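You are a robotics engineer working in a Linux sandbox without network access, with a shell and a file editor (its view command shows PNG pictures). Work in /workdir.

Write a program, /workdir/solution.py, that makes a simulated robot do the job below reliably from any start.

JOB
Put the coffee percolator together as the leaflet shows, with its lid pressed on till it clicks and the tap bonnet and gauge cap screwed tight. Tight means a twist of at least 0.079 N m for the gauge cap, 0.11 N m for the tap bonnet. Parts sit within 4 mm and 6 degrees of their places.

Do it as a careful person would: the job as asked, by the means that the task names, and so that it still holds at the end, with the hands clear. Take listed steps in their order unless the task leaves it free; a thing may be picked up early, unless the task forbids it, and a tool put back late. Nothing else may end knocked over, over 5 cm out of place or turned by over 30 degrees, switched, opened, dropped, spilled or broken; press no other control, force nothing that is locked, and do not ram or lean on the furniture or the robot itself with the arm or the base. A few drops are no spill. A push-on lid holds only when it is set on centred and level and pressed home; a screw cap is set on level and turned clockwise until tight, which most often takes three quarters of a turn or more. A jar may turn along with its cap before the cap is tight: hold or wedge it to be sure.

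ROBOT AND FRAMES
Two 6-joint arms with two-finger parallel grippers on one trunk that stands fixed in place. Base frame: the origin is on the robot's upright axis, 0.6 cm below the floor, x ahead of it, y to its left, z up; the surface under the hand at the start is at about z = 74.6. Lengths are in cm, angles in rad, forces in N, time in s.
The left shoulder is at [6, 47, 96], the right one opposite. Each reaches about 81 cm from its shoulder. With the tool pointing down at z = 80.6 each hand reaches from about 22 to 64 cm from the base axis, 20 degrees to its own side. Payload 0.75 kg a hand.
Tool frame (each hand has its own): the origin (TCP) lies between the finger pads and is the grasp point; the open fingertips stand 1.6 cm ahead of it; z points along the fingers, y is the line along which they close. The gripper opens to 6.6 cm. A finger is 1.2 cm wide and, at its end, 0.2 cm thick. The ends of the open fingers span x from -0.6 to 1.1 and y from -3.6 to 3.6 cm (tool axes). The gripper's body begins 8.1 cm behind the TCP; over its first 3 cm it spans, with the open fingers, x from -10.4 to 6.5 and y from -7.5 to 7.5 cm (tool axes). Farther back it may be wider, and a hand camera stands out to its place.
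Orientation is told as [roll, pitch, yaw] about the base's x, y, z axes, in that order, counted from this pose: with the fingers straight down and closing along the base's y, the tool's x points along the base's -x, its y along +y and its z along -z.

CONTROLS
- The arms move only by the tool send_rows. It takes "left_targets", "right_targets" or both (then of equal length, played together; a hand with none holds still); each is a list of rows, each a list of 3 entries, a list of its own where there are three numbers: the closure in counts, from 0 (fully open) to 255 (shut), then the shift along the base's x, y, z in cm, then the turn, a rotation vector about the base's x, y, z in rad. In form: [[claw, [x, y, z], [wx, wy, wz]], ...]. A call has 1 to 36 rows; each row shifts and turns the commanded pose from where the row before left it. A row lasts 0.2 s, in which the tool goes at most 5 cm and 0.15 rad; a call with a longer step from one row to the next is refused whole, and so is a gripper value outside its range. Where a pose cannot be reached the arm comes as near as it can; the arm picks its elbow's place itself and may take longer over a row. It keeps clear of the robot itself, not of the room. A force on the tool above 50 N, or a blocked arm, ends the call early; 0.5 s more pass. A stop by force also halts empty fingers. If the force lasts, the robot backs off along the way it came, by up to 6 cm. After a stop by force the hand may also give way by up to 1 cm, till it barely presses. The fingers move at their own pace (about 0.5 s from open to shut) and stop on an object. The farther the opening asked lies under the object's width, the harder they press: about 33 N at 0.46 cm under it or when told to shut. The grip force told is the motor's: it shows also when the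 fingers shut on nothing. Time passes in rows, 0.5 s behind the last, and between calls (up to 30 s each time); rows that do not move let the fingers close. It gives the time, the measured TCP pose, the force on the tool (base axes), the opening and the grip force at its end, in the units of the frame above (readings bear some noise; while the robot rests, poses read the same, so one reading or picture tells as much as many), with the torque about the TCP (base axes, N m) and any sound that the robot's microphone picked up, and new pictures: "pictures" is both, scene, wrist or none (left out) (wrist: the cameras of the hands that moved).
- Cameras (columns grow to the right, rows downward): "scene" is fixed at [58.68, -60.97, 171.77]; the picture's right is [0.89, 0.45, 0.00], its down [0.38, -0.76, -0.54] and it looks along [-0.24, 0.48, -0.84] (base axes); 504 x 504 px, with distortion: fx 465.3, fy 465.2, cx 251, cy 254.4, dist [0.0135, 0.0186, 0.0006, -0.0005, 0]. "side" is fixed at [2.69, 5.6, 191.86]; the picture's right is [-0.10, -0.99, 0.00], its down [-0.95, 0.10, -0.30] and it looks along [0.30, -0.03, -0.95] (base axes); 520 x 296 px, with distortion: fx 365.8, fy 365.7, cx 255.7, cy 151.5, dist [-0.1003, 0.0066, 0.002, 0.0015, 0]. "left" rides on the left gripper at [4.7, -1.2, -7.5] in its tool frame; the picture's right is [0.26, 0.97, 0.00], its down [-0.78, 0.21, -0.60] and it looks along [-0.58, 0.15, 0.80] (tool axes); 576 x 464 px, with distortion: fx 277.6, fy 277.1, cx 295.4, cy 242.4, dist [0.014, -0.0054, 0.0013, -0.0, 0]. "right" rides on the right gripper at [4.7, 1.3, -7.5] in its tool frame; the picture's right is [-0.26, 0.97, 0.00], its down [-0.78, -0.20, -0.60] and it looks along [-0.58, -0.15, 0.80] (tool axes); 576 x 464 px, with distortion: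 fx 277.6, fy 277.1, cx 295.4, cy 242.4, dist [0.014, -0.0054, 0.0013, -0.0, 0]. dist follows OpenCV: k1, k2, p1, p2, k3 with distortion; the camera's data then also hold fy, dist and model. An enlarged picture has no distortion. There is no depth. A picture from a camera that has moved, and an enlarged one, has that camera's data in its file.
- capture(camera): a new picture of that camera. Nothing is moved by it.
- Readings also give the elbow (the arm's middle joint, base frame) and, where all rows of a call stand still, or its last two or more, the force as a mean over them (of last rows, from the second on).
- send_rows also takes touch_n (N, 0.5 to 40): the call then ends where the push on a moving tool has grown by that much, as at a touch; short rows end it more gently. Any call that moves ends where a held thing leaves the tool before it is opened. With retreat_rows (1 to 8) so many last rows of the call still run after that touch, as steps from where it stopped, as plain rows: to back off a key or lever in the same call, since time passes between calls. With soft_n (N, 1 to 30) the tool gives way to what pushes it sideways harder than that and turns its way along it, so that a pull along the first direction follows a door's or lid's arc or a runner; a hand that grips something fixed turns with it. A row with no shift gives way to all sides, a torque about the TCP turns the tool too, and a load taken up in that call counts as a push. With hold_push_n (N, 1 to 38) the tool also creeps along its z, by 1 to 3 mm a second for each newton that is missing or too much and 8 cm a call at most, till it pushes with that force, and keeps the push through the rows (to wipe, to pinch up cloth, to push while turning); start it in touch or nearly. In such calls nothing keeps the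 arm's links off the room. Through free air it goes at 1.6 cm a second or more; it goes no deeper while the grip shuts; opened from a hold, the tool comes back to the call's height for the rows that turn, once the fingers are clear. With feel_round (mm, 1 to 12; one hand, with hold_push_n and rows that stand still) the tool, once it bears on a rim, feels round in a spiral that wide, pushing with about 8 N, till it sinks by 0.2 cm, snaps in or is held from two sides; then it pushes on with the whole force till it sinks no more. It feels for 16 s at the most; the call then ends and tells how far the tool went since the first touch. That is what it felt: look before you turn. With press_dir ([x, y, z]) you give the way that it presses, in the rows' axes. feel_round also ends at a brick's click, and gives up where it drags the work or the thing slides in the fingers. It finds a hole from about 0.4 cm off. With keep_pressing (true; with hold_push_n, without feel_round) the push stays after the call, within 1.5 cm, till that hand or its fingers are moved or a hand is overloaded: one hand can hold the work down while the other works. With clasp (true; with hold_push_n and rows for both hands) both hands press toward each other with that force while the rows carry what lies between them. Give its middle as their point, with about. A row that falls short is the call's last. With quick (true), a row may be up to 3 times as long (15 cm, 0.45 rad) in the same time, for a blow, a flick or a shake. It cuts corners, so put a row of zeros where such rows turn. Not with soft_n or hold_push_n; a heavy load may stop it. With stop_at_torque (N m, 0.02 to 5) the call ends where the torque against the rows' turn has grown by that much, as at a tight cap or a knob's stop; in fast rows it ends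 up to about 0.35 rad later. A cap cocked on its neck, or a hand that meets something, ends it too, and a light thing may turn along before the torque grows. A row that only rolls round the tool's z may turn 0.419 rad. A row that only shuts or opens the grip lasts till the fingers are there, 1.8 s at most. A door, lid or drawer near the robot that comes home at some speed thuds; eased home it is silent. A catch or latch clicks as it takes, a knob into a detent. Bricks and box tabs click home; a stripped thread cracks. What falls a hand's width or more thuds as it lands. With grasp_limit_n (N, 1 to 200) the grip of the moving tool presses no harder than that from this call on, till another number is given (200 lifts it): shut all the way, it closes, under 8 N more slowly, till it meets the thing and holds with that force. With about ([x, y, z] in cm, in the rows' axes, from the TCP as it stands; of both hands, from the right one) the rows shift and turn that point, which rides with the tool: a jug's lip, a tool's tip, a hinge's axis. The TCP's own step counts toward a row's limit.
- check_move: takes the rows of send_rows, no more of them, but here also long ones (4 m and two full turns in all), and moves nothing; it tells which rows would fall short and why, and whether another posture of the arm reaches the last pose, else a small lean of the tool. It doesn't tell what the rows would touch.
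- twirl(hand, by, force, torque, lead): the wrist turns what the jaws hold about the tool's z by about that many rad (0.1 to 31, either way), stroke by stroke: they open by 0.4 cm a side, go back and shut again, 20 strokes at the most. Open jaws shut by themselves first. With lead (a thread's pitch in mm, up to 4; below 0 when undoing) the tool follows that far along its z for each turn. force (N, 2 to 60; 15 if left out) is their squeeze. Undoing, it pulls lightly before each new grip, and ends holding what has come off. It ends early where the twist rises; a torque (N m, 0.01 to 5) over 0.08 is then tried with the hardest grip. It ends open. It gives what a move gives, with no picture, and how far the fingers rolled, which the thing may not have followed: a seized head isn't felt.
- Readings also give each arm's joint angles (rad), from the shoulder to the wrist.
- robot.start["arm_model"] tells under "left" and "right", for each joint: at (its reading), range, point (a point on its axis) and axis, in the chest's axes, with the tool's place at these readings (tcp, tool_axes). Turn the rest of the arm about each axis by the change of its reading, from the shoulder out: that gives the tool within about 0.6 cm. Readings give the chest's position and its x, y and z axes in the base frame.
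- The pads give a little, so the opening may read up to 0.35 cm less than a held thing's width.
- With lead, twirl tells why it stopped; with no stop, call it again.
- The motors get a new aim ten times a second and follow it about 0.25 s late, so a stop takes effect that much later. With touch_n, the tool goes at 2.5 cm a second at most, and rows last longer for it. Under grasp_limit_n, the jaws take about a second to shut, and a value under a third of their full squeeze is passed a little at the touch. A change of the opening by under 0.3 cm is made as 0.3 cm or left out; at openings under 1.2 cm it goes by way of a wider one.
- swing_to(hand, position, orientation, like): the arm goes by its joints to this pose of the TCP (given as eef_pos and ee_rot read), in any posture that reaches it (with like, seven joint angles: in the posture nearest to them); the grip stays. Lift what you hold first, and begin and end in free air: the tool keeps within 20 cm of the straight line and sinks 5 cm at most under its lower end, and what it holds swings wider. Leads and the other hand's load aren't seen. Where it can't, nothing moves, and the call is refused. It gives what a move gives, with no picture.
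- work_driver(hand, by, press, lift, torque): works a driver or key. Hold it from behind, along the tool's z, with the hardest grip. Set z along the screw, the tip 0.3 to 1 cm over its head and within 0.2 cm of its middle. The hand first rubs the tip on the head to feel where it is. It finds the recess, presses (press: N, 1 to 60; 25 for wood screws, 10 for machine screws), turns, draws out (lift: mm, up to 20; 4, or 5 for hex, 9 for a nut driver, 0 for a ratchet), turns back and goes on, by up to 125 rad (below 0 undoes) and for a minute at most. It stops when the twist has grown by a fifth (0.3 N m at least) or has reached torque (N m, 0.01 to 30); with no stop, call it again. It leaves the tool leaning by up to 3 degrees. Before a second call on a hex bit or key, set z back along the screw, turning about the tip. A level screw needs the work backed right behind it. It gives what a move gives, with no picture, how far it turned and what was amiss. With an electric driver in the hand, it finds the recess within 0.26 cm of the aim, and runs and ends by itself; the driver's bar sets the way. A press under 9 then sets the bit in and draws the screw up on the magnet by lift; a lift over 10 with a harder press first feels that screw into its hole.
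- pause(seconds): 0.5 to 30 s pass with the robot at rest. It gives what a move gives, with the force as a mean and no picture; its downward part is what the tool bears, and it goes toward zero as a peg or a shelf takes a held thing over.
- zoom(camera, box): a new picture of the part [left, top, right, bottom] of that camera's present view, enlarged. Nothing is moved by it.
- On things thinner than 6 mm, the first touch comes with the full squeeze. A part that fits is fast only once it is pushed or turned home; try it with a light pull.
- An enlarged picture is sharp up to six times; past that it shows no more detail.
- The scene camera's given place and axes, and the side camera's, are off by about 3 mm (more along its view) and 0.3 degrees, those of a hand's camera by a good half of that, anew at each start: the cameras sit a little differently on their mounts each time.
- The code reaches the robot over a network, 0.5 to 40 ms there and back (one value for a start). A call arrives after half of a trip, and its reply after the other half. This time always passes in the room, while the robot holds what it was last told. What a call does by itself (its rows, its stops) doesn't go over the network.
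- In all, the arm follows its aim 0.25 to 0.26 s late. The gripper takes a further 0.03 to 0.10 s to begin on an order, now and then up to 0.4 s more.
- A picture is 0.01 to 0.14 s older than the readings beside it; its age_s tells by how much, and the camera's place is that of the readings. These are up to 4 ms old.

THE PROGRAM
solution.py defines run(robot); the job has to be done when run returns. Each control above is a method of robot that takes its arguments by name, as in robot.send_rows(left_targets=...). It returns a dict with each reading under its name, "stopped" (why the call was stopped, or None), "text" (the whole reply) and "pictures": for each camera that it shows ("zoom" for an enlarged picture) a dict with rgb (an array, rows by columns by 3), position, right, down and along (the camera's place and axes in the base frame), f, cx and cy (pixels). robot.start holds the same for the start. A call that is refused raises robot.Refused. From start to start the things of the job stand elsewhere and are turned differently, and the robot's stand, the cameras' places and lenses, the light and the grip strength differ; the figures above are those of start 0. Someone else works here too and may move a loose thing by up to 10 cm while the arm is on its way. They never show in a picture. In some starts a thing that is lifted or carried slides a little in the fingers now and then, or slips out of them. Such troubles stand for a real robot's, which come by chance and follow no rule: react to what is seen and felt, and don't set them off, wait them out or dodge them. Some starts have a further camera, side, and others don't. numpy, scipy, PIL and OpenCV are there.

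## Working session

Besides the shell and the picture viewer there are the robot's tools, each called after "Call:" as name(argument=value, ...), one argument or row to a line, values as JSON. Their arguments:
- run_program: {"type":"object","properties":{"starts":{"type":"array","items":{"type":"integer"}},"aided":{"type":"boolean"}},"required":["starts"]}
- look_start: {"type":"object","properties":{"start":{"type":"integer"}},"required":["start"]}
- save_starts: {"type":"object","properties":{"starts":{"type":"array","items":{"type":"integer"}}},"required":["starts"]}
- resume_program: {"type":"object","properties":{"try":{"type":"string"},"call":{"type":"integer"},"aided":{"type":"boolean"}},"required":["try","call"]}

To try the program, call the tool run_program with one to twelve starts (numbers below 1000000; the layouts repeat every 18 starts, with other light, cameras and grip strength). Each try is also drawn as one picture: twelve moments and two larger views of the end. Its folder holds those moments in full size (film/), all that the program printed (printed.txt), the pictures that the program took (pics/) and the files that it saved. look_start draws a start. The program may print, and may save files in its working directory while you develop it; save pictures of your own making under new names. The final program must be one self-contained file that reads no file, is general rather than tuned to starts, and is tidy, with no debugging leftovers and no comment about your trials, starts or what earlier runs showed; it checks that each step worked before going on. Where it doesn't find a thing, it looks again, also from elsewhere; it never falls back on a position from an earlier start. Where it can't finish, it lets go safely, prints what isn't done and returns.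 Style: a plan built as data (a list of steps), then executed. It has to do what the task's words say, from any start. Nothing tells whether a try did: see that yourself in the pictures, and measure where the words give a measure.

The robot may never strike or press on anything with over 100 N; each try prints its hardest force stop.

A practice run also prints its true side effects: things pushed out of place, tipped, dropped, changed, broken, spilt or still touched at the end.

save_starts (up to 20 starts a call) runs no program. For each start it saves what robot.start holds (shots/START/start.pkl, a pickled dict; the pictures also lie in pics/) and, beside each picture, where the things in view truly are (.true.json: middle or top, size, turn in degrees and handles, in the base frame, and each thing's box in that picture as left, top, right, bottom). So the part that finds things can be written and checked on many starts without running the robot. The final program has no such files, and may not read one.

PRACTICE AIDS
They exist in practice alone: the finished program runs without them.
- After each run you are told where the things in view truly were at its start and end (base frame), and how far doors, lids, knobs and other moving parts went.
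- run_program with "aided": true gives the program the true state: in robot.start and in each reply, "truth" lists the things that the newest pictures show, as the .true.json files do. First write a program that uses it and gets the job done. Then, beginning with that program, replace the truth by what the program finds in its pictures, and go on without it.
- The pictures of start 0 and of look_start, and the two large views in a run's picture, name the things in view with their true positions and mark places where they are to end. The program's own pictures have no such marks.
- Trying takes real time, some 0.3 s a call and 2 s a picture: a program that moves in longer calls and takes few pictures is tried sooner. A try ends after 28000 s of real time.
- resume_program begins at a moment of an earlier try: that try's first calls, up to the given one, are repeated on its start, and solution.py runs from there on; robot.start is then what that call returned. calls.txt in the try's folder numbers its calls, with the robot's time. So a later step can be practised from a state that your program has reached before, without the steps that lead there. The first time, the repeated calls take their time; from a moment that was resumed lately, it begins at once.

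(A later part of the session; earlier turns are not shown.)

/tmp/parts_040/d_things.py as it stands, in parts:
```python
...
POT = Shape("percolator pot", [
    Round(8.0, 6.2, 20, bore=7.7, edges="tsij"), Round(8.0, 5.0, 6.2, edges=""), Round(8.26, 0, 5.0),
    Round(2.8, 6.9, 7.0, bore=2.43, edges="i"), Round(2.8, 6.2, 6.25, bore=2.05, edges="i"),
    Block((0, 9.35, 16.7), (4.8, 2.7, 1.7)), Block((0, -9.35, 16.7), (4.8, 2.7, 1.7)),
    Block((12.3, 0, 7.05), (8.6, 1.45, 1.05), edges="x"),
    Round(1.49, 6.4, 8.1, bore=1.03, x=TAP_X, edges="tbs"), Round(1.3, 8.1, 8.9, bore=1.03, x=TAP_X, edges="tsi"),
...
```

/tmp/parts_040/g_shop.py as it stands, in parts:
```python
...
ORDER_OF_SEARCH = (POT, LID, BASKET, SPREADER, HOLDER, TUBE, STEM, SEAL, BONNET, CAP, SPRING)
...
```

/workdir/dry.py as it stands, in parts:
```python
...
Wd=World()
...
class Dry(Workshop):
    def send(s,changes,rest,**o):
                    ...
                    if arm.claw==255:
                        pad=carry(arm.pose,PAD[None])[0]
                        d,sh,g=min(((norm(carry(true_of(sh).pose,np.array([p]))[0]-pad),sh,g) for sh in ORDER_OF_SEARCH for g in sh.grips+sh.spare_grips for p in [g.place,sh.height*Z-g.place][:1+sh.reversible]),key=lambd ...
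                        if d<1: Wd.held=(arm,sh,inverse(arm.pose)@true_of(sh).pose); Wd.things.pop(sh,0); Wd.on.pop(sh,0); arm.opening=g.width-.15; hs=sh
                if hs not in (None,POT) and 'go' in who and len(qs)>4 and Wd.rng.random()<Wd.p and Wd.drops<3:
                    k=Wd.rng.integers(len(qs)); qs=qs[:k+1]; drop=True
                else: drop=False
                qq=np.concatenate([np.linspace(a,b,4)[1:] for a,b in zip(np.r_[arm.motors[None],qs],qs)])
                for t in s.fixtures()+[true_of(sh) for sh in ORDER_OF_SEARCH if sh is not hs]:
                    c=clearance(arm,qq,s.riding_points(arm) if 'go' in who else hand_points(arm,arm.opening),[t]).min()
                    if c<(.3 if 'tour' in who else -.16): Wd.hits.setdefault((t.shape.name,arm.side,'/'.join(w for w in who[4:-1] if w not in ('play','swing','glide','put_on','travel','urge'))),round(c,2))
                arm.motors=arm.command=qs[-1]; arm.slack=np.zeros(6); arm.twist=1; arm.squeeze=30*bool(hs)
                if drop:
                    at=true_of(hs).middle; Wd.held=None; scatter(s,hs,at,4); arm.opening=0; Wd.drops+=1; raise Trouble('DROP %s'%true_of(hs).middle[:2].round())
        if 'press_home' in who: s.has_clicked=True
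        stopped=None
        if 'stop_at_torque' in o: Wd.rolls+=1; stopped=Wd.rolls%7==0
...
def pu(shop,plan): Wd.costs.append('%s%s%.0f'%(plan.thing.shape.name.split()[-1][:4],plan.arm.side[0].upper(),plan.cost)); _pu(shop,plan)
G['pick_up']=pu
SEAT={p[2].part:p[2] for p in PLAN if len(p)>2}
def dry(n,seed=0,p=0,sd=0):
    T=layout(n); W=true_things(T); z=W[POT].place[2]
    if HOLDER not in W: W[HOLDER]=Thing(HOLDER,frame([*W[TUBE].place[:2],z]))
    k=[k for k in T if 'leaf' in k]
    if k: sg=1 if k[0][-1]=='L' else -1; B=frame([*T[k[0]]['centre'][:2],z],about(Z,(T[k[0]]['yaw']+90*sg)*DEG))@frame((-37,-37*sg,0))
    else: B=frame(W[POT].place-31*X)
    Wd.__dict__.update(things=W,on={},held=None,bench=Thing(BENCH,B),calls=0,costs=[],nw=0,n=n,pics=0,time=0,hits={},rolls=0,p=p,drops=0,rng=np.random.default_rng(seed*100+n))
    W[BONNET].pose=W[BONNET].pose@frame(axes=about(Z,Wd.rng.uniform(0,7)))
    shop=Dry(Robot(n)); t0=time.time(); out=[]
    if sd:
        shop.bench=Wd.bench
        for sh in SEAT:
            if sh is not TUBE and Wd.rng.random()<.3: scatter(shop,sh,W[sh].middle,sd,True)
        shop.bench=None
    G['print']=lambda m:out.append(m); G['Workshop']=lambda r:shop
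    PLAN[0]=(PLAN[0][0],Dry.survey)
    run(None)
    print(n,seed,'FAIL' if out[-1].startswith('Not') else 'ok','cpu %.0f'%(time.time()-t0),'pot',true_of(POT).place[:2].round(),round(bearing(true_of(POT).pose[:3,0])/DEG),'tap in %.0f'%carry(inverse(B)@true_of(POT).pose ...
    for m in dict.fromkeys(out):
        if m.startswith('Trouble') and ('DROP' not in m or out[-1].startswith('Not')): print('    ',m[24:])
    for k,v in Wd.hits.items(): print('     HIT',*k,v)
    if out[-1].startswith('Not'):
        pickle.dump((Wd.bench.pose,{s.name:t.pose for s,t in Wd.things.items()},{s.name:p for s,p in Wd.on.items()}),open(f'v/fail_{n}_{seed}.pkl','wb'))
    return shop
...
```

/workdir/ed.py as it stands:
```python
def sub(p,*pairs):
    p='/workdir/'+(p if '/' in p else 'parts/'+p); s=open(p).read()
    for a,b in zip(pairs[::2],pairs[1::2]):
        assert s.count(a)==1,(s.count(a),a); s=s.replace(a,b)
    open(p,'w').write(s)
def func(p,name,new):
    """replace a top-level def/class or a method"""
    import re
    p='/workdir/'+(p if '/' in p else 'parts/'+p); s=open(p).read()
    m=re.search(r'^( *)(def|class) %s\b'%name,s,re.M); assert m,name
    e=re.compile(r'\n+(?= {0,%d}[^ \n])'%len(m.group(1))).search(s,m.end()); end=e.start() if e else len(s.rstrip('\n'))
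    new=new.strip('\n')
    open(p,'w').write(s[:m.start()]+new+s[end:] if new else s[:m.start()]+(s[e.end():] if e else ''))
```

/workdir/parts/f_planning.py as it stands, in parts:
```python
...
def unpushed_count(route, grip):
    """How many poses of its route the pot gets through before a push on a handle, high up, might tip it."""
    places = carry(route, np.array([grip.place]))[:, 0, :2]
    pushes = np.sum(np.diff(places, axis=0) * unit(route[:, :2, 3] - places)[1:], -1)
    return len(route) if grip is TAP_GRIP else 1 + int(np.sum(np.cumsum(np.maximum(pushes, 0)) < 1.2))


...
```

```bash
cd /workdir && sed -n 340,670p parts/h_skills.py; cat parts/i_plan.py
```

```text
        elif ways_to_shift(shop, shop.things[seat.part]) and shortfall(shop, seat, shop.pot.pose) > 3:
            slide_pot(shop, seat, urgency=2 + number)
        else:
            slide_pot(shop, seat, room=10 + number)
    raise Trouble(f"no hand can take the {seat.part.name} the way it lies")


def fetch(shop, seat):
    """Looks at the seat, then picks up its part in such a way that it can go onto it; returns the arm."""
    plan = bring_near(shop, seat)
    axis = seat_axis(shop, plan.arm, Load(seat.part, plan.grip, inverse(plan.grasp)), seat)
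    sight_seat(shop, plan.arm, seat, shifted(axis, seat.over * Z) @ plan.grasp, 2)
    pick_up(shop, plan)
    return plan.arm


# --------------------------------------------------------------------------- looking at the seats

def vantage_poses(shop, arm, near, points, count):
    """Poses near a given one from which the points show past the hand and its load, each from another side."""
    view, things = shop.look(arm), shop.obstacles()
    offsets = np.stack(np.meshgrid(np.arange(-14, 15, 2.0), np.arange(-14, 15, 2.0), (0, 3, 7)), -1).reshape(-1, 3)
    poses = shifted(near, offsets)
    poses = poses[arm.margin(arm.solve(poses)) > 0.05]
    poses = poses[clearance(arm, arm.solve(poses), shop.riding_points(arm), things) > 1.3]
    if not len(poses):
        raise Trouble("there is no room to look at the seat")
    worth, rays = [], []
    for pose in poses:
        eye = (pose @ arm.mount)[:3, 3]
        pixels, depth = view.project(carry(view.tool @ inverse(pose), points))
        shown = view.shows(pixels) * np.exp(-norm((pixels - view.centre) / view.size) ** 2)
        for thing in [shop.pot, *(Thing(load.shape, pose @ arm.load.pose) for load in view.loads)]:
            shown *= ~thing.hides(eye, points)
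        rays.append(unit(points.mean(0) - eye))
        worth.append(shown.mean() / (norm(points - eye).mean() + 0.3 * norm(pose[:3, 3] - arm.pose[:3, 3])))
    chosen = [np.argmax(worth)]
    while len(chosen) < count:
        worth = worth * np.minimum(angle_between(np.array(rays), rays[chosen[-1]]), 0.7)
        chosen.append(np.argmax(worth))
    return poses[chosen]


def look_round(shop, arm, near, points, count):
    """A whole and an enlarged view of the points from each of so many sides."""
    views = []
    for pose in vantage_poses(shop, arm, near, points, count):
        shop.travel(arm, pose)
        views += [shop.look(arm), shop.look(arm, points)]
    return views


def sight_seat(shop, arm, seat, near, count):
    measure_seat(shop, seat, look_round(shop, arm, near, carry(shop.pot.pose, seat.marks), count), 0.2, 0.08 * (count - 1))


def glance_at_seat(shop, arm, seat, near):
    """Looks at the seat past a large part; of the pot this shows only enough to tell whether it has been moved."""
    measured = shop.pot
    sight_seat(shop, arm, seat, near, 1)
    if norm(shop.pot.place - measured.place) < 0.5:
        shop.things[POT] = measured


def measure_seat(shop, seat, views, shift, rise):
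    """Finds just where the pot is, or the stem in it if the part goes onto that."""
    if seat.on is POT:
        return check_pot(shop, views, shift, rise)
    stem = Thing(STEM, shop.pot.pose @ shop.fitted[STEM])
    result = fit(stem, views, Leeway((shift, shift, rise)), shop.obstacles(STEM))
    if result.share < SURE:
        raise Trouble("the stem doesn't stand where it did")
    shop.fitted[STEM] = inverse(shop.pot.pose) @ result.thing.pose


def seat_foot(shop, seat):
    """Where the seat's axis meets the table."""
    return shop.pot.pose @ frame(shop.fitted[STEM][:3, 3] - FLOOR * Z if seat.on is STEM else seat.x * X)


def seat_axis(shop, arm, load, seat):
    """The foot of the seat's axis, turned as the load shall be."""
    goal = best_turn(shop, arm, load, shifted(seat_foot(shop, seat), seat.depth * Z), seat.over - seat.depth, bool(seat.twist))
    return shifted(goal, -seat.depth * Z)


def part_at(shop, seat, height):
    return Thing(seat.part, shifted(seat_foot(shop, seat), height * Z))


def find_on_seat(shop, arm, seat, near):
    """Looks for the part on its seat from two sides; returns it as it sits there, or None."""
    points = outline_points(part_at(shop, seat, seat.home))
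    points = points[points[:, 2] > points[:, 2].max() - max(2.2, 2 * seat.part.radius)]
    shop.fitted[seat.part] = frame((seat.x, 0, seat.home))
    views = look_round(shop, arm, near, points[::1 + len(points) // 60], 2)
    if seat.x:
        check_pot(shop, views, 0.3)
    others = shop.obstacles(seat.part)
    leeways = [Leeway((0.25, 0.25, 0.3), (tilt, tilt, 0.15 * bool(seat.part.period)), frame(points.mean(0))) for tilt in (0.03, 0.1)]
    result = max((fit_firmly(best_spin(part_at(shop, seat, seat.home + higher), views, others), views, *leeways, others)
                  for higher in (0, 1.0)), key=lambda result: result.share)
    if result.share < seat.part.sure or (seat.part.colour and not has_its_colour(result.thing, views)):
        del shop.fitted[seat.part]
        return None
    shop.things.pop(seat.part, None)
    return result.thing


def is_engaged(shop, seat, part):
    return part.place[2] < part_at(shop, seat, seat.engaged).place[2] and angle_between(part.axis, Z) < 6 * DEG


def is_home(shop, seat, part):
    return is_engaged(shop, seat, part) and -0.7 < part.place[2] - part_at(shop, seat, seat.home).place[2] < 0.4


# --------------------------------------------------------------------------- putting parts on their seats

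STROKE_END = JOINT_HIGH[5] - 0.65
RISING_TWIST = 0.12  # N m


def line_up(shop, arm, seat):
    """Holds the part over its seat and measures both; returns the seat's axis."""
    axis = seat_axis(shop, arm, arm.load, seat)
    hides_seat = seat.part.radius > 5
    if hides_seat:
        glance_at_seat(shop, arm, seat, tool_at(arm, axis, seat.over))
    shop.travel(arm, tool_at(arm, axis, seat.over))
    check_load(shop, arm)
    if not hides_seat:
        measure_seat(shop, seat, [shop.look(arm), shop.look(arm, carry(shop.pot.pose, seat.marks))], 0.08, 0)
    return frame(seat_foot(shop, seat)[:3, 3], axis[:3, :3])


def engage(shop, arm, seat):
    """Brings the held part into the mouth of its seat; returns the seat's axis."""
    shop.has_clicked = False
    for _ in range(4):
        axis = line_up(shop, arm, seat)
        shop.glide(arm, tool_at(arm, axis, seat.mouth + min(seat.hover - 0.3, 2.9)), pace=0.6, rest=2)
        shop.glide(arm, shifted(arm.pose, -0.7 * Z), rest=2)
        is_in = sink(shop, arm, axis, seat.inside, seat.inside + 0.35, 0.3, seat.stir) < seat.inside + 0.55
        if is_in and (not seat.twist or takes_thread(shop, arm, seat, axis)):
            arm.load.taken_from = None
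            return axis
        lift_off(shop, arm, seat, axis)
    raise Trouble(f"the {seat.part.name} doesn't go into its seat")


def takes_thread(shop, arm, seat, axis):
    """Gives the part on a neck its first turn; turns it back if that doesn't draw it down, as it rides on the rim."""
    shop.push(arm, PAD * Z, 1)
    angle, start = arm.motors[5], height_over(arm, axis)
    for _ in range(3):
        if not shop.roll(arm, STROKE_END - arm.motors[5], stop_at_torque=RISING_TWIST):
            break
    if height_over(arm, axis) < np.clip(start - 0.05, seat.depth - 0.15, seat.engaged):
        return True
    shop.roll(arm, angle - 0.1 - arm.motors[5])
    return False


def lift_off(shop, arm, seat, axis):
    shop.glide(arm, shifted(arm.pose, (seat.over - height_over(arm, axis)) * Z), pace=0.6, rest=2)
    check_load(shop, arm)


def lower(shop, arm, seat, axis):
    """Leads the engaged part down as far as the hand has room."""
    heights = np.arange(seat.depth, seat.home - 0.01, -0.1)
    q = arm.solve(np.array([tool_at(arm, axis, height) for height in heights]))
    room = clearance(arm, q, hand_points(arm, arm.load.grip.width + arm.load.grip.berth), [shop.pot])
    lowest = heights[max(np.cumprod((room > 0.8) & (arm.margin(q) > 0)).sum() - 1, 0)]
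    sink(shop, arm, axis, lowest - 0.1, lowest + 0.3, 0.9)


def work_in(shop, arm, seat, axis):
    """Wiggles a part that sits tight down into its seat, under a push that is too light to upset the pot."""
    foot = arm.load.pose[:3, 3]
    for _ in range(8):
        shop.stir(arm, foot, 0.35)
        if height_over(arm, axis) > seat.home:
            shop.push(arm, foot, 1.2)
    shop.relax(arm)


def press_home(shop, arm, seat, axis):
    """Pushes the held lid down harder and harder till it clicks."""
    knob, pushed = carry(arm.load.pose, np.array([arm.load.grip.place]))[0], 0
    while not pushed or not shop.has_clicked and pushed < 52 and arm.force[2] < 42:
        shop.push(arm, knob, 4)
        pushed += 4
    shop.push(arm, knob, -pushed)
    if not shop.has_clicked:
        raise Trouble("the lid doesn't click")


def follow_neck(shop, seat, part):
    """Notes how the pot has been drawn along by the part on one of its necks."""
    neck = frame([*part.place[:2], shop.pot.place[2]], about(Z, bearing(part.place - shop.pot.place)))
    shop.things[POT] = Thing(POT, neck @ frame(-seat.x * X))


def face_pot(shop, arm, seat):
    """Rolls the hand over a neck till its camera faces the pot, and finds how far that has turned along."""
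    q = arm.joints
    q[5] = np.clip(wrap(q[5] + bearing(arm.pose[:3, 0]) - bearing(shop.pot.pose[:3, 0])), -2.7, 2.7)
    shop.swing({arm: q}, rest=3)
    check_swivel(shop, [shop.look(arm)], seat.x * X)


def regrip(shop, arm, seat, height):
    """Lets go of a screwed part whose foot is at that height, winds the wrist back over it and takes hold again."""
    load, part = arm.load, held(arm)
    part.pose = frame([*part.place[:2], shop.pot.place[2] + height], about(Z, bearing(part.pose[:3, 0])))
    rise = part.shape.height - load.grip.place[2] + 1.2
    let_go(shop, arm, rise)
    step = (part.shape.period or 10) * DEG
    wound_back = bearing(arm.pose[:3, 1]) - 90 * DEG + arm.motors[5] - JOINT_LOW[5] - 0.1

    def grasp_on(thing):
        turn = wound_back - (wound_back - bearing(thing.pose[:3, 0])) % step
        pads = thing.place + (load.grip.place[2] + seat.depth - height) * Z
        return frame(pads, about(Z, turn) @ FINGERS_DOWN) @ frame(-PAD * Z)

    shop.swing({arm: arm.solve(shifted(grasp_on(part), rise * Z))}, rest=3)
    views = [shop.look(arm, outline_points(part))]
    leeways = [Leeway((far, far, 0.04), (0, 0, 0.1 * bool(part.shape.period))) for far in (0.2, 0.5)]
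    result = max((fit_firmly(guess, views, *leeways) for guess in (part, best_spin(part, views, []))), key=lambda result: result.share)
    if result.share < part.shape.sure:
        raise Trouble(f"the {part.shape.name} doesn't show on its neck")
    follow_neck(shop, seat, result.thing)
    if abs(arm.solve(grasp_on(result.thing))[5] - arm.joints[5]) > 0.3:
        shop.swing({arm: arm.solve(shifted(grasp_on(result.thing), rise * Z))})
    shop.settle(arm, grasp_on(result.thing), PAD * Z, 0.1)
    close_on(shop, arm, result.thing, load.grip)


def pull_tight(shop, arm, seat):
    """Twists on in small steps for as long as the part resists; returns whether it is tight.

    Where the twist stays level, the pot turns along.
    """
    twists = []
    for _ in range(24):
        shop.roll(arm, 0.03)
        twists = twists[-6:] + [arm.twist - WRIST_FRICTION]
        if twists[-1] > 1.5 * seat.twist + 0.09:
            return True
        if len(twists) == 7 and np.median(twists) < 0.03:
            return False
    if np.median(twists) < (1.15 if shop.pot_slips else 1.5) * seat.twist:
        shop.pot_slips = True
        raise Trouble(f"the pot turns along before the {seat.part.name} is surely tight")
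    return True


def screw_down(shop, arm, seat, axis):
    """Turns the held part clockwise, stroke by stroke, till it is tight."""
    start, turned = min(height_over(arm, axis), seat.depth), 0
    while turned < 5 * math.tau:
        before = arm.motors[5]
        for _ in range(4):
            stroke = STROKE_END - arm.motors[5]
            if stroke > 0.2 and shop.roll(arm, stroke, stop_at_torque=RISING_TWIST) and pull_tight(shop, arm, seat):
                return follow_neck(shop, seat, held(arm))
        turned += max(arm.motors[5] - before, 2)
        regrip(shop, arm, seat, max(start - THREAD_PITCH * turned / math.tau, seat.home))
        shop.push(arm, PAD * Z, 2)
    raise Trouble(f"the {seat.part.name} turns without getting tight")


def screw_tight(shop, arm, seat, axis):
    """Screws the held part down; if the pot has turned along too easily before, the other hand holds it meanwhile."""
    if not shop.pot_slips:
        return screw_down(shop, arm, seat, axis)
    place, helper = arm.pose[:3, 3], shop.other(arm)
    shop.things[BUSY_ARM] = Thing(BUSY_ARM, frame(place, about(Z, bearing(arm.shoulder - place))))
    try:
        for plan in pickings([helper], shop.pot, POT.grips, shop.obstacles(POT), shop.table)[:1]:
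            take_hold(shop, plan)
        screw_down(shop, arm, seat, axis)
    finally:
        withdraw(shop, helper)
        del shop.things[BUSY_ARM]


def put_on(shop, seat, finish):
    """Brings a part to its seat, finishes it there in the given way, and makes sure by sight that it is home.

    After a trouble the part may be on its seat already; then it is taken hold of there, and set on anew if it is askew.
    """
    part = None
    if seat.part in shop.brought and (plan := plan_fetch(shop, part_at(shop, seat, seat.depth), seat)).arm:
        part = find_on_seat(shop, plan.arm, seat, shifted(plan.thing.pose @ plan.grasp, 4 * Z))
    if part and finish is lower and is_home(shop, seat, part):
        return
    if part:
        plan = plan_fetch(shop, part, seat)
        if not (arm := plan.arm):
            raise Trouble(f"no hand can take hold of the {seat.part.name} on its seat")
        take_hold(shop, plan)
        axis = frame(seat_foot(shop, seat)[:3, 3], about(Z, bearing(held(arm).pose[:3, 0])))
        if not is_engaged(shop, seat, part):
            del shop.fitted[seat.part]
            arm.load = replace(shop.brought[seat.part], pose=arm.load.pose)
            lift_off(shop, arm, seat, axis)
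            axis = engage(shop, arm, seat)
    else:
        arm = fetch(shop, seat)
        shop.brought[seat.part] = replace(arm.load)
        axis = engage(shop, arm, seat)
    finish(shop, arm, seat, axis)
    below_rim = 0 if seat.x else shop.pot.place[2] + POT.height - arm.pose[2, 3]
    let_go(shop, arm, 4 + max(below_rim, 0))
    if seat.twist:
        face_pot(shop, arm, seat)
    part = find_on_seat(shop, arm, seat, arm.pose)
    if not part or not is_home(shop, seat, part):
        raise Trouble(f"the {seat.part.name} doesn't sit in its place")


# --------------------------------------------------------------------------- the plan

def rings(x, *circles):
    """Points on level circles, each given by its radius and height, round an axis of the pot."""
    return np.concatenate([radius * heading(np.arange(0, math.tau, 0.3)) + [x, 0, height] for radius, height in circles])


WELL, RIM, STEM_TOP = rings(0, (2.5, 7.0)), rings(0, (8.0, 20.0)), rings(0, (1.0, 19.9), (1.0, 18.0))
TAP, GAUGE = rings(TAP_X, (1.3, 8.9), (1.5, 7.0)), rings(GAUGE_X, (0.9, 17.4), (1.25, 15.8))
ATTEMPTS = 7

PLAN = [
    ("find the pot and its parts", Workshop.survey),
    ("stand the pump stem in the well", put_on, Seat(STEM, POT, 0, 7.0, FLOOR, FLOOR, WELL, hover=14.5), lower),
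    ("slide the spring onto the stem", put_on, Seat(SPRING, STEM, 0, 19.5, 15.5, 10.5, STEM_TOP), lower),
    ("slide the basket onto the stem", put_on, Seat(BASKET, STEM, 0, 19.5, 12.8, 12.7, STEM_TOP), lower),
    ("lay the spreader on the basket", put_on, Seat(SPREADER, STEM, 0, 19.5, 17.2, 17.2, STEM_TOP), lower),
    ("press the lid on till it clicks", put_on, Seat(LID, POT, 0, 20.0, 19.3, LID_HOME, RIM, stir=0.3), press_home),
    ("push the seal into the tap", put_on, Seat(SEAL, POT, TAP_X, 8.9, 7.9, 7.8, TAP, hover=3.2), work_in),
    ("screw the tap bonnet tight", put_on, Seat(BONNET, POT, TAP_X, 8.9, 8.6, 8.1, TAP, 0.11, hover=3.2), screw_tight),
    ("slide the gauge tube into its sockets", put_on, Seat(TUBE, POT, GAUGE_X, 17.4, 8.8, 8.0, GAUGE), lower),
    ("screw the gauge cap tight", put_on, Seat(CAP, POT, GAUGE_X, 17.4, 17.1, 16.6, GAUGE, 0.079, hover=3.2), screw_tight),
    ("take the hands away", free_hands),
]
SEATS = [arguments[0] for _, skill, *arguments in PLAN if skill is put_on]


def attempt(shop, text, skill, *arguments):
    """Carries out a step; after a trouble it frees the hands, looks at everything anew and tries again."""
    for number in range(ATTEMPTS):
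        try:
            if number:
                free_hands(shop)
            if number and skill is put_on:
                shop.survey(doubted=arguments[0].part)
            skill(shop, *arguments)
            print(f"Done: {text}.")
            return True
        except (Trouble, shop.robot.Refused) as trouble:
            print(f"Trouble while trying to {text}: {trouble}")
    return False


def run(robot):
    shop = Workshop(robot)
    for number, step in enumerate(PLAN):
        if not attempt(shop, *step):
            attempt(shop, *PLAN[-1])
            print("Not done: " + "; ".join(text for text, *_ in PLAN[number:-1] or PLAN[-1:]) + ".")
            return
```

```bash
cd /workdir && cat parts/d_things.py parts/g_shop.py
```

```text
# --------------------------------------------------------------------------- the things of the job

GAUGE_X, TAP_X, FLOOR, LID_HOME, THREAD_PITCH = 12.0, 17.5, 6.0, 19.2, 0.17
TAP_GRIP = Grip((TAP_X, 0, 7.2), 3.0, (0, 180))
POT = Shape("percolator pot", [
    Round(8.0, 6.2, 20, bore=7.7, edges="tsij"), Round(8.0, 5.0, 6.2, edges=""), Round(8.26, 0, 5.0),
    Round(2.8, 6.9, 7.0, bore=2.43, edges="i"), Round(2.8, 6.2, 6.25, bore=2.05, edges="i"),
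    Block((0, 9.35, 16.7), (4.8, 2.7, 1.7)), Block((0, -9.35, 16.7), (4.8, 2.7, 1.7)),
    Block((12.3, 0, 7.05), (8.6, 1.45, 1.05), edges="x"),
    Round(1.49, 6.4, 8.1, bore=1.03, x=TAP_X, edges="tbs"), Round(1.3, 8.1, 8.9, bore=1.03, x=TAP_X, edges="tsi"),
    Round(1.1, 5.8, 6.6, x=TAP_X, edges=""), Round(0.6, 4.2, 5.8, x=TAP_X, edges="bs"),
    Round(1.04, 6.2, 9.0, bore=0.88, x=GAUGE_X), Round(0.9, 6.2, 7.0, x=GAUGE_X, edges=""),
    Block((9.5, 0, 16.2), (3.0, 1.18, 0.5), edges="x"),
    Round(1.24, 15.8, 16.6, bore=0.64, x=GAUGE_X, edges="tbs"), Round(0.9, 16.6, 17.4, bore=0.64, x=GAUGE_X)],
    [Rest(20.0)],
    [TAP_GRIP, Grip((0, 9.7, 16.7), 4.8, (90, 270)), Grip((0, -9.7, 16.7), 4.8, (90, 270))],
    period=360, sure=0.16)
STEM = Shape("pump stem", [
    Round(2.0, 0, 0.7), Round(2.0, 0.7, 1.7, taper=1.5, edges="s"), Round(1.05, 4.2, 4.5, edges="t"),
    Round(0.49, 1.7, 13.2, edges="s"), Round(0.49, 13.2, 13.5, taper=0.15, edges="t")],
    [Rest(0.7), Rest(1.2, 96.9, 2.07)], [Grip((0, 0, 11.9), 1.0)], [Grip((0, 0, z), 1.0) for z in (3, 6, 9)])
SPRING = Shape("stem spring", [Round(0.79, 0, 2.05, bore=0.67)],
               [Rest(2.05), Rest(0.9, 90, 0.83)], [Grip((0, 0, 1.3), 1.65)], reversible=True)
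BASKET = Shape("coffee basket", [
    Round(5.2, 0, 4.5, bore=5.03, edges="tsi"), Round(5.1, 0, 0.2, bore=0.56, edges=""), Round(0.8, 0, 4.5, bore=0.56, edges="tsi")],
    [Rest(4.5)], [Grip((0, 0, 3.3), 1.6, gape=1.8)])
SPREADER = Shape("water spreader", [Round(5.4, 0, 0.3, bore=0.56, edges="t"), Round(1.1, 0.3, 1.4, bore=0.56)],
                 [Rest(0.3)], [Grip((0, 0, 0.95), 2.2)])
LID = Shape("percolator lid", [
    Round(7.6, 0, 0.6, edges=""), Round(8.28, 0.6, 1.05, edges="t"), Round(8.28, 1.05, 2.25, taper=7.1, edges=""),
    Round(1.14, 2.25, 3.3, edges="bs"), Round(1.74, 3.3, 4.4, edges="bs"), Round(1.74, 4.4, 4.6, taper=0.1, edges="t")],
    [Rest(1.05)], [Grip((0, 0, 3.8), 3.5)])
LIDDED_POT = replace(POT, rests=[Rest(LID_HOME + 1.05)], solids=POT.solids + [
    replace(solid, low=solid.low + LID_HOME, high=solid.high + LID_HOME) for solid in LID.solids])
SEAL = Shape("tap seal", [
    Round(0.8, 0, 0.4, taper=-0.2, edges="bs"), Round(1.0, 0.4, 1.8, edges="bs"), Round(1.0, 1.8, 2.2, taper=0.2, edges="ts")],
    [Rest(2.2), Rest(1.0, 90, 1.0)], [Grip((0, 0, 1.7), 2.0)], reversible=True, colour="orange")
BONNET = Shape("tap bonnet", [
    Round(1.76, 0, 2.1, bore=1.38, edges="tbs", ribs=0.1), Round(1.74, 1.4, 2.1, edges=""), Block((0, 0, 3.6), (1.44, 0.74, 3.0))],
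    [Rest(1.8, 90, 1.8), Rest(1.5, 108, 2.35, steady=False), Rest(2.1)],
    [Grip((0, 0, 3.9), 0.8, (0, 180), 1.8, 1.8)], [Grip((0, 0, 1.2), 3.7)],
    period=180, colour="black", sure=0.2)
TUBE = Shape("gauge tube", [
    Round(0.5, 0, 0.4, bore=0.4, taper=-0.1, edges="bs"), Round(0.6, 0.4, 10, bore=0.4, edges="s"),
    Round(0.6, 10, 10.4, bore=0.4, taper=0.1, edges="tsi"),
    *(Round(0.61, band - 0.04, band + 0.04, bore=0.4, edges="tb", sight=20) for band in (2.6, 3.9, 5.2, 6.5, 7.8))],
    [Rest(0.6, 90, 0.6), Rest(10.4, steady=False)], [Grip((0, 0, 9.4), 1.2)], [Grip((0, 0, z), 1.2) for z in (5.2, 7.5)], reversible=True)
CAP = Shape("gauge cap", [Round(1.315, 0, 2.1, bore=0.98, edges="tbs", ribs=0.07), Round(1.3, 1.4, 2.1, edges="")],
            [Rest(2.1), Rest(1.4, 90, 1.36)], [Grip((0, 0, 1.15), 2.75, gape=1.8, berth=1.4)], colour="black", sure=0.22)
HOLDER = Shape("tube holder", [Block((0, 0, 1.5), (5, 5, 3))], [Rest(3.0)], period=90)

# The table with its two leaflets, and the room to keep out of around them; the origin is mid front edge.
TABLE_DEPTH, TABLE_WIDTH = 46.0, 119.8
BENCH = Shape("table", [
    Block((37, 0, -0.02), (74, TABLE_WIDTH, 0.04), edges="xy"), Block((36.6, -37, 0.15), (19.2, 42.1, 0.3), edges="xy"),
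    Block((35.3, 37, 13.5), (0.2, 42.1, 30.1), 30 * DEG, edges="yz"),
    Block((38.7, -37, 13.5), (0.2, 42.1, 30.1), -30 * DEG, edges="yz")])
SURROUNDINGS = Shape("surroundings", BENCH.solids[1:] + [
    Block((42, 37, 8), (10, 42, 16)), Block((37, -37, 11), (17, 28, 22)), Block((61, 0, 5), (28, 120, 10)),
    Block((48, -10.5, 6), (6, 6, 12)), Block((45, 93, 0), (90, 60, 40)), Block((9, 93.5, 16), (13, 60, 32))])
STAND = Shape("robot's stand", [Block((0, 0, 78), (38, 124, 12))])

# The room that an arm takes up as its hand turns over a neck; the origin is the TCP, with x toward the shoulder.
BUSY_ARM = Shape("arm", [Round(4.5, 0, 7), Round(8, 7, 16), Round(11.5, 9, 14.5), Block((22, 0, 36), (56, 12, 40))])


@dataclass(eq=False)
class Seat:
    """Where a part belongs: on the pot or on the stem, so far along the pot's x.

    The heights are those of the part's foot: where it first engages, how deep the hand leads it, and at home.
    The marks are points of the pot to look at, and the twist is what tightens a screwed part, in N m.
    The part hovers so high over the mouth to be lined up, and is first stirred so far where it catches.
    """
    part: Shape
    on: Shape
    x: float
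    mouth: float
    depth: float
    home: float
    marks: np.ndarray
    twist: float = 0.0
    hover: float = 2.2
    stir: float = 0.15

    @property
    def over(self):
        return self.mouth + self.hover

    @property
    def inside(self):
        return max(self.mouth - 0.9, self.depth - 0.25)

    @property
    def engaged(self):
        return min(self.inside + 0.55, self.mouth - 0.2)


# --------------------------------------------------------------------------- the workshop

# Poses of the left hand, mirrored for the right: x, y, z, and its turn and forward lean in degrees.
READY, PARKED = (26, 36, 108, 0, 0), (24, 50, 108, 0, 0)
TOUR = [(26, 56, 104, -50, 20), (36, 52, 106, -10, 0), (40, 50, 108, -90, 0), (30, 46, 116, -40, 25), (22, 40, 98, 10, 15),
        (34, 38, 106, 0, -15), (42, 34, 108, -80, 10), (38, 30, 106, 85, -10), (36, 26, 106, 40, 0), (22, 24, 104, 0, 0),
        (36, 14, 100, -50, 48), (43, 13, 106, -35, 26), (30, 8, 104, 0, 10), (24, 10, 104, -85, 5)]
TOUR_SHIFTS = [(0, 0, 3.5), (-3, 3, 5), (-2, -2, 7)]
NEXT_TABLE_Y, OVER_NEXT_TABLE = 44, 111
ORDER_OF_SEARCH = (POT, LID, BASKET, SPREADER, HOLDER, TUBE, STEM, SEAL, BONNET, CAP, SPRING)


def posture(arm, values):
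    x, y, z, turn, lean = values
    side = np.sign(arm.shoulder[1])
    if side * y > NEXT_TABLE_Y:
        z = max(z, OVER_NEXT_TABLE)
    return frame((x, side * y, z), about(Z, side * turn * DEG) @ about(Y, -lean * DEG) @ FINGERS_DOWN)


def is_parked(arm):
    return norm(arm.pose[:3, 3] - posture(arm, PARKED)[:3, 3]) < 4


@dataclass
class Load:
    """What a hand holds, with its pose in the tool frame.

    While it is carried, the poses in which it and the tool were as it was taken are kept, too.
    """
    shape: Shape
    grip: Grip
    pose: np.ndarray
    taken_from: np.ndarray = None
    taken_with: np.ndarray = None


class Workshop(Body):
    """What is known of the table and its things, and the looks and moves that go by it."""

    def __init__(self, robot):
        super().__init__(robot)
        self.bench, self.tours, self.pot_slips = None, 0, False
        self.things, self.fitted, self.brought, self.doubted = {}, {}, {}, []

    @property
    def table(self):
        return self.bench.place[2]

    @property
    def pot(self):
        return self.things[POT]

    def other(self, arm):
        return self.arms[arm is self.arms[0]]

    def fixtures(self):
        return [Thing(SURROUNDINGS, self.bench.pose), Thing(STAND, frame())]

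    def on_pot(self):
        return [Thing(shape, self.pot.pose @ pose) for shape, pose in self.fitted.items()]

    def obstacles(self, *without):
        return self.fixtures() + [thing for thing in [*self.things.values(), *self.on_pot()] if thing.shape not in without]

    def riding_points(self, arm):
        points = hand_points(arm, max(arm.opening, OPEN * (1 - arm.claw / 255)))
        return np.r_[points, carry(arm.load.pose, arm.load.shape.points)] if arm.load else points

    def go(self, arm, pose):
        way = find_way(arm, arm.solve(pose), self.riding_points(arm), self.obstacles(), self.table)
        if way is None:
            raise Trouble(f"the {arm.side} arm finds no clear way")
        for q in way:
            self.swing({arm: q}, pace=2.0 if arm.load else 3.0, rest=3)

    def park(self, arm):
        if not is_parked(arm):
            self.go(arm, posture(arm, PARKED))

    def travel(self, arm, pose):
        """Takes a hand to a pose, with the other one out of its way unless that is at work."""
        if not self.other(arm).load:
            self.park(self.other(arm))
        self.go(arm, pose)

    def look(self, arm, points=None, margin=0.7):
        """A new view from a hand's camera, enlarged round the points if there are any."""
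        if points is None:
            return View(arm, self.robot.capture(camera=arm.side)["pictures"][arm.side])
        local = carry(inverse(arm.pose @ arm.mount), points)
        corners = np.concatenate([(local[:, :2] + side) / np.maximum(local[:, 2:], 1) for side in (margin, -margin)])
        corners = np.clip(corners * arm.lens["f"] + [arm.lens["cx"], arm.lens["cy"]], 0, arm.picture_size - 1)
        half = (arm.picture_size - 1) / 2 * np.clip(np.max(np.ptp(corners, axis=0) / arm.picture_size), 0.18, 1)
        middle = np.clip((corners.min(0) + corners.max(0)) / 2, half, arm.picture_size - 1 - half)
        box = np.r_[middle - half, middle + half].round().astype(int).tolist()
        return View(arm, self.robot.zoom(camera=arm.side, box=box)["pictures"]["zoom"])

    def tour(self):
        """Views of the whole table from both hands, from somewhat other places each time."""
        def angles(*values):
            return {arm: arm.solve(posture(arm, value + np.r_[shift, 0, 0])) for arm, value in zip(self.arms, values)}

        views, shift = [], TOUR_SHIFTS[(self.tours - 1) % len(TOUR_SHIFTS)] if self.tours else (0, 0, 0)
        self.tours += 1
        for arm in self.arms:
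            arm.set_opening(OPEN)
        self.swing(angles(READY, READY))
        for values in zip(TOUR, TOUR[::-1]):
            pictures = self.swing(angles(*values), rest=3, pictures="wrist")["pictures"]
            views += [View(arm, pictures[arm.side]) for arm in self.arms]
        self.swing({arm: arm.solve(posture(arm, PARKED)) for arm in self.arms})
        return views

    def survey(self, doubted=None):
        """Looks over the whole table and finds each thing that is not yet on the pot.

        A part that has given trouble may have been mistaken, so a match at its old place counts for less.
        """
        self.doubted += [thing for thing in self.things.values() if thing.shape is doubted]
        views = self.tour()
        if self.bench is None:
            if calibrate(self.arms, views) < 150:
                raise Trouble("the views of the hand cameras don't agree")
            self.bench = find_bench(views, self.arms).thing
        table_map, things = TableMap(self.bench, views), {}
        for shape in ORDER_OF_SEARCH:
            if shape not in self.fitted and (thing := self.locate(shape, table_map, things)):
                things[shape] = thing
        if POT not in things:
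            raise Trouble("the pot is not to be seen")
        self.things = things

    def locate(self, shape, table_map, found):
        """The thing of that shape among those not found so far, or None."""
        def trust(result):
            doubts = sum(old.shape is shape and norm(old.middle - result.thing.middle) < 1.5 for old in self.doubted)
            return result.share * 0.85 ** doubts

        others = [self.fixtures()[0], *found.values()]
        if shape is TUBE and HOLDER in found:
            tube = Thing(TUBE, shifted(found[HOLDER].pose, 0.5 * Z))
            in_holder = fit(tube, best_views(tube, table_map.views, others, 8), Leeway((0.15, 0.15, 0.05)), others)
            if in_holder.share >= 0.7 * SURE:
                return in_holder.thing
        guises = [POT, LIDDED_POT] if shape is POT and LID in self.brought else [shape]
        matches = [result for guise in guises for result in table_map.find(guise, others) if result.share >= SURE]
        return Thing(shape, max(matches, key=trust).thing.pose) if matches else None
```

```bash
cd /workdir && python3 - <<'E'
import ed
ed.sub('./dry.py', "for sh in ORDER_OF_SEARCH if sh is not hs]:", "for sh in ORDER_OF_SEARCH if sh is not hs and not (hs is POT and sh in Wd.on)]:",
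 "G['pick_up']=pu\n", "G['pick_up']=pu\n_pd=plan_drag\ndef pd(arms,route,*a):\n    p,c=_pd(arms,route,*a)\n    if p.arm: Wd.drags.append('%s%s%d/%d/%d@%d'%('T' if p.grip is TAP_GRIP else 'H',p.arm.side[0],c,unpushed_count(route,p.grip),len(route),len(Wd.on)))\n    return p,c\nG['plan_drag']=pd\n",
 "costs=[],", "costs=[],drags=[],", "c[-1] in '789'],flush", "c[-1] in '789'],*Wd.drags,flush")
E
cat d; time ./d 2>&1 | cut -c1-200
```

```text
#!/bin/bash
export OMP_NUM_THREADS=1 OPENBLAS_NUM_THREADS=1; (python3 dry.py 0 8 $@ > v/d0.txt 2>&1 & python3 dry.py 9 17 $@ > v/d1.txt 2>&1; wait); cat v/d0.txt v/d1.txt | tr -s ' ' | cut -c1-170
0 0 ok cpu 45 pot [40. 0.] -116 tap in 6 drops 0 picks 10 bonnR12 Tr11/11/11@0
1 0 ok cpu 49 pot [40. 1.] -118 tap in 5 drops 0 picks 11 Tr13/13/13@0
2 0 ok cpu 100 pot [29. -6.] -104 tap in 5 drops 0 picks 12 Hr12/12/12@0
3 0 ok cpu 44 pot [39. -0.] -112 tap in 6 drops 0 picks 10 bonnR14 Tr14/14/14@0
4 0 ok cpu 51 pot [53. -3.] -138 tap in 6 drops 0 picks 10 Hr9/12/12@0 Hl4/4/4@0 Tr10/10/10@4 Tr4/7/7@4 Tl4/4/4@4 Tl5/9/9@6 Tr5/5/5@6
5 0 ok cpu 42 pot [43. -2.] -135 tap in 4 drops 0 picks 10 Hl10/10/10@0 Tr5/5/5@4
6 0 ok cpu 50 pot [45. -5.] -84 tap in 12 drops 0 picks 10 bonnR10 Tr13/13/13@0 Tr5/5/5@3 Tr6/6/6@4
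7 0 ok cpu 96 pot [37. 3.] -92 tap in 16 drops 0 picks 11 bonnR8 Tr8/8/8@1 Tr8/8/8@3
8 0 ok cpu 48 pot [42. 1.] -111 tap in 6 drops 0 picks 11 Tr13/13/13@0
9 0 ok cpu 52 pot [42. 2.] -146 tap in 4 drops 0 picks 10 Tr7/7/7@0
10 0 ok cpu 62 pot [49. -9.] -147 tap in 6 drops 0 picks 11 Tr11/11/11@0 Tr5/5/5@3 Tr9/9/9@4
 HIT robot's stand left fetch/pu/pick_up/take_hold/settle -0.21
11 0 ok cpu 53 pot [46. -5.] 170 tap in 0 drops 0 picks 10 bonnR7 Tr9/9/9@0 Tr7/7/7@4
12 0 ok cpu 57 pot [43. 2.] -127 tap in -3 drops 0 picks 11 Tl4/9/9@0 Tr6/6/6@0 Tr5/5/5@4
13 0 ok cpu 46 pot [42. -2.] -78 tap in 13 drops 0 picks 10 bonnR7 Tr14/14/14@0 Tr4/4/4@1
14 0 ok cpu 61 pot [41. 1.] -134 tap in 5 drops 0 picks 11 Tr10/10/10@0
 HIT surroundings right engage/line_up/glance_at_seat/sight_seat/look_round/go/go -0.44
15 0 ok cpu 50 pot [42. 1.] -132 tap in -2 drops 0 picks 10 bonnR8 Tl4/11/11@0 Tr8/8/8@0 Tr4/4/4@4
16 0 ok cpu 68 pot [43. -0.] -123 tap in 9 drops 0 picks 11 Tr7/7/7@0 Tr3/3/3@4 Tr3/3/3@6
17 0 ok cpu 79 pot [41. 0.] -173 tap in -3 drops 0 picks 11 sealL7 Tl9/9/9@4
real	8m49.300s
user	17m1.745s
sys	0m17.491s
```

```bash
cd /workdir && cat mk.py && ls exp && cat exp/dev.py | head -80 && cat te.py
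```

```text
#!/usr/bin/env python3
"""mk.py [run call] [exp files] [K=V]"""
import sys,glob,base64
a=sys.argv[1:]; s=''.join(open(f).read() for f in sorted(glob.glob('parts/*.py')))
if a!=['final']:
    s+=open('exp/dev.py').read()+open('exp/trace.py').read()
    if a and '_start' in a[0]:
        s+='\nSTATE=%r\nBASE=%s\n'%(base64.b64encode(open(f'runs/{a[0]}/state_{a[1]}.pkl','rb').read()),a[1]); a=a[2:]
    for x in a: s+='\n'+(x if '=' in x else open('exp/%s.py'%x).read())+'\n'
open('solution.py','w').write(s); compile(s,'solution.py','exec')
cmd.py
dev.py
e10.py
e4.py
e5.py
e6.py
e7.py
e8.py
e9.py
half.py
r1.py
trace.py


import pickle, time, os
np.set_printoptions(linewidth=200, suppress=True, precision=2)
class Logged:
    def __init__(s, robot):
        s._r = robot; s.start = robot.start; s.Refused = robot.Refused; s.log = []; s.base = 0; s.f = open('log.pkl', 'wb'); s.note('start', {}, robot.start)
    def note(s, name, k, r):
        pickle.dump((name, k, r), s.f); s.f.flush(); s.log.append((name, None, {'truth': r.get('truth')}))
    def __getattr__(s, name):
        def f(**k):
            r = getattr(s._r, name)(**k); s.note(name, k, r)
            t = [l for l in r['text'].split('\n') if not l.startswith(('left_', 'right_', 'chest', 'time', 'stops so')) and 'allow a turn' not in l and 'of its own' not in l and l.strip()]
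            if t and name not in ('capture', 'zoom'): print('   #%d' % s.n, name, ' / '.join(t)[:260])
            return r
        return f
    @property
    def n(s): return s.base + len(s.log) - 1
    def save(s): s.f.close()
def zoom_on(robot, cam, p, half):
    C = robot.start['pictures'][cam]; H, W = C['rgb'].shape[:2]
    d = carry(inverse(camera_pose(C)), np.array([p]))[0]; q = d[:2] / d[2] * C['f'] + [C['cx'], C['cy']]
    k = max(W / 12, half * C['f'] / d[2] * W / H)
    return robot.zoom(camera=cam, box=[int(q[0] - k), int(q[1] - k * H / W), int(q[0] + k), int(q[1] + k * H / W)])
def true_things(T):
    out = {}
    for sh in (POT, STEM, SPRING, BASKET, SPREADER, LID, SEAL, BONNET, TUBE, CAP, HOLDER):
        t = T.get(sh.name)
        if not t: continue
        c = np.array(t['centre']); R = about(Z, (t['yaw'] - 90) * DEG)
        if t['tilt'] > 45: R = about(Z, t['yaw'] * DEG) @ about(Y, t['tilt'] * DEG)
        p = c - R[:, 2] * sh.height / 2
        if sh is POT: p = p - R[:, 0] * 5.13
        out[sh] = Thing(sh, frame(p, R))
    return out
TOUR0=[(26,56,104,-50,20),(36,52,106,-10,0),(40,50,108,-90,0),(30,46,116,-40,25),(22,40,98,10,15),(34,38,106,0,-15),(42,34,108,-80,10),(38,30,106,85,-10),(36,26,106,40,0),(22,24,104,0,0),(36,14,100,-50,48),(43,13,106,-35,26),(30,8,104,0,10),(24,10,104,-85,5)]
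def tour_pose0(arm,v):
    s=1 if arm.side=='left' else -1
    return frame([v[0],s*v[1],v[2]],about(Z,s*v[3]*DEG)@about(Y,-v[4]*DEG)@FINGERS_DOWN)
def drawn(v, things, others=(), crop=None, size=400):
    im = v.rgb.copy(); S = [Sighting(t, v, [o for o in list(others) + list(things) if o is not t], t.place, np.eye(6)) for t in things]
    P = np.concatenate([s.pixels for s in S]) if S else np.zeros((0, 2))
    if crop and len(P): c = (P.max(0) + P.min(0)) / 2; h = max((P.max(0) - P.min(0)).max() / 2 * crop, 25)
    else: c = v.size / 2; h = v.size.max() / 2
    k = size / (2 * h); A = np.array([[k, 0, size / 2 - k * c[0]], [0, k, size / 2 - k * c[1]]])
    im[(cv2.morphologyEx(v.free, cv2.MORPH_GRADIENT, np.ones((2, 2))) > 0)] = (0, 120, 255)
    im = cv2.warpAffine(im, A, (size, size), flags=cv2.INTER_CUBIC)
    for s, col in zip(S, [(255, 0, 0), (255, 255, 0), (255, 0, 255)] * 9):
        for p in s.pixels @ A[:, :2].T + A[:, 2]: cv2.circle(im, tuple((p * 16).round().astype(int)), 17, col, -1, cv2.LINE_AA, 4)
    return im
import sys,re,glob
part=sys.argv[1]; step={'cap':9,'bonnet':7}[part]
for run in sorted(sum([glob.glob(f'runs/{a}*') for a in sys.argv[2:]],[])):
    t=open(run+'/out.txt').read()
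    m=re.search(r'== #\d+ step %d .*?(?=\n==|\Z)'%step,t,re.S)
    if not m: continue
    out=[]; best={}; last=None
    for l in m[0].split('\n'):
        n=re.search(r'#(\d+)',l); n=n and int(n[1])
        v=lambda key:[float(x) for x in re.search(key+r' \[([^\]]*)\]',l)[1].split()]
        if 'load at' in l: last=v('load at'); first=first if out and out[-1]=='L' else last; out+=['L'] if not out or out[-1]!='L' else []
        elif 'urge' in l and 'genexpr' not in l: F=v('F')
        elif 'SUNK' in l and 'aim -0.4' not in l:
            if out and out[-1]=='L': out.pop()
            out.append('[z%.2f>%.2f x%.2f S%s F%.0f]'%(first[2],last[2],last[0],re.search(r'to ([\d.]+)',l)[1],F[2]))
        elif 'SUNK' in l: out=[]
        elif 'fit regrip' in l or 'fit find_on_seat' in l:
            s=float(re.search(r'share ([\d.]+)',l)[1]); k='r' if 'regrip' in l else 'f'
            if n in best: out.pop()
            best[n]=max(best.get(n,0),s); out.append('%s%d'%(k,round(100*best[n])))
        elif 'genexpr' in l:
            if out and out[-1][0]=='h': out.pop()
            out.append('h%.2f'%v('in pot')[2])
        elif 'Trouble' in l: out.append('TROUBLE')
    print(run[5:].replace('start',''),' '.join(o for o in out if o!='L'))
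```

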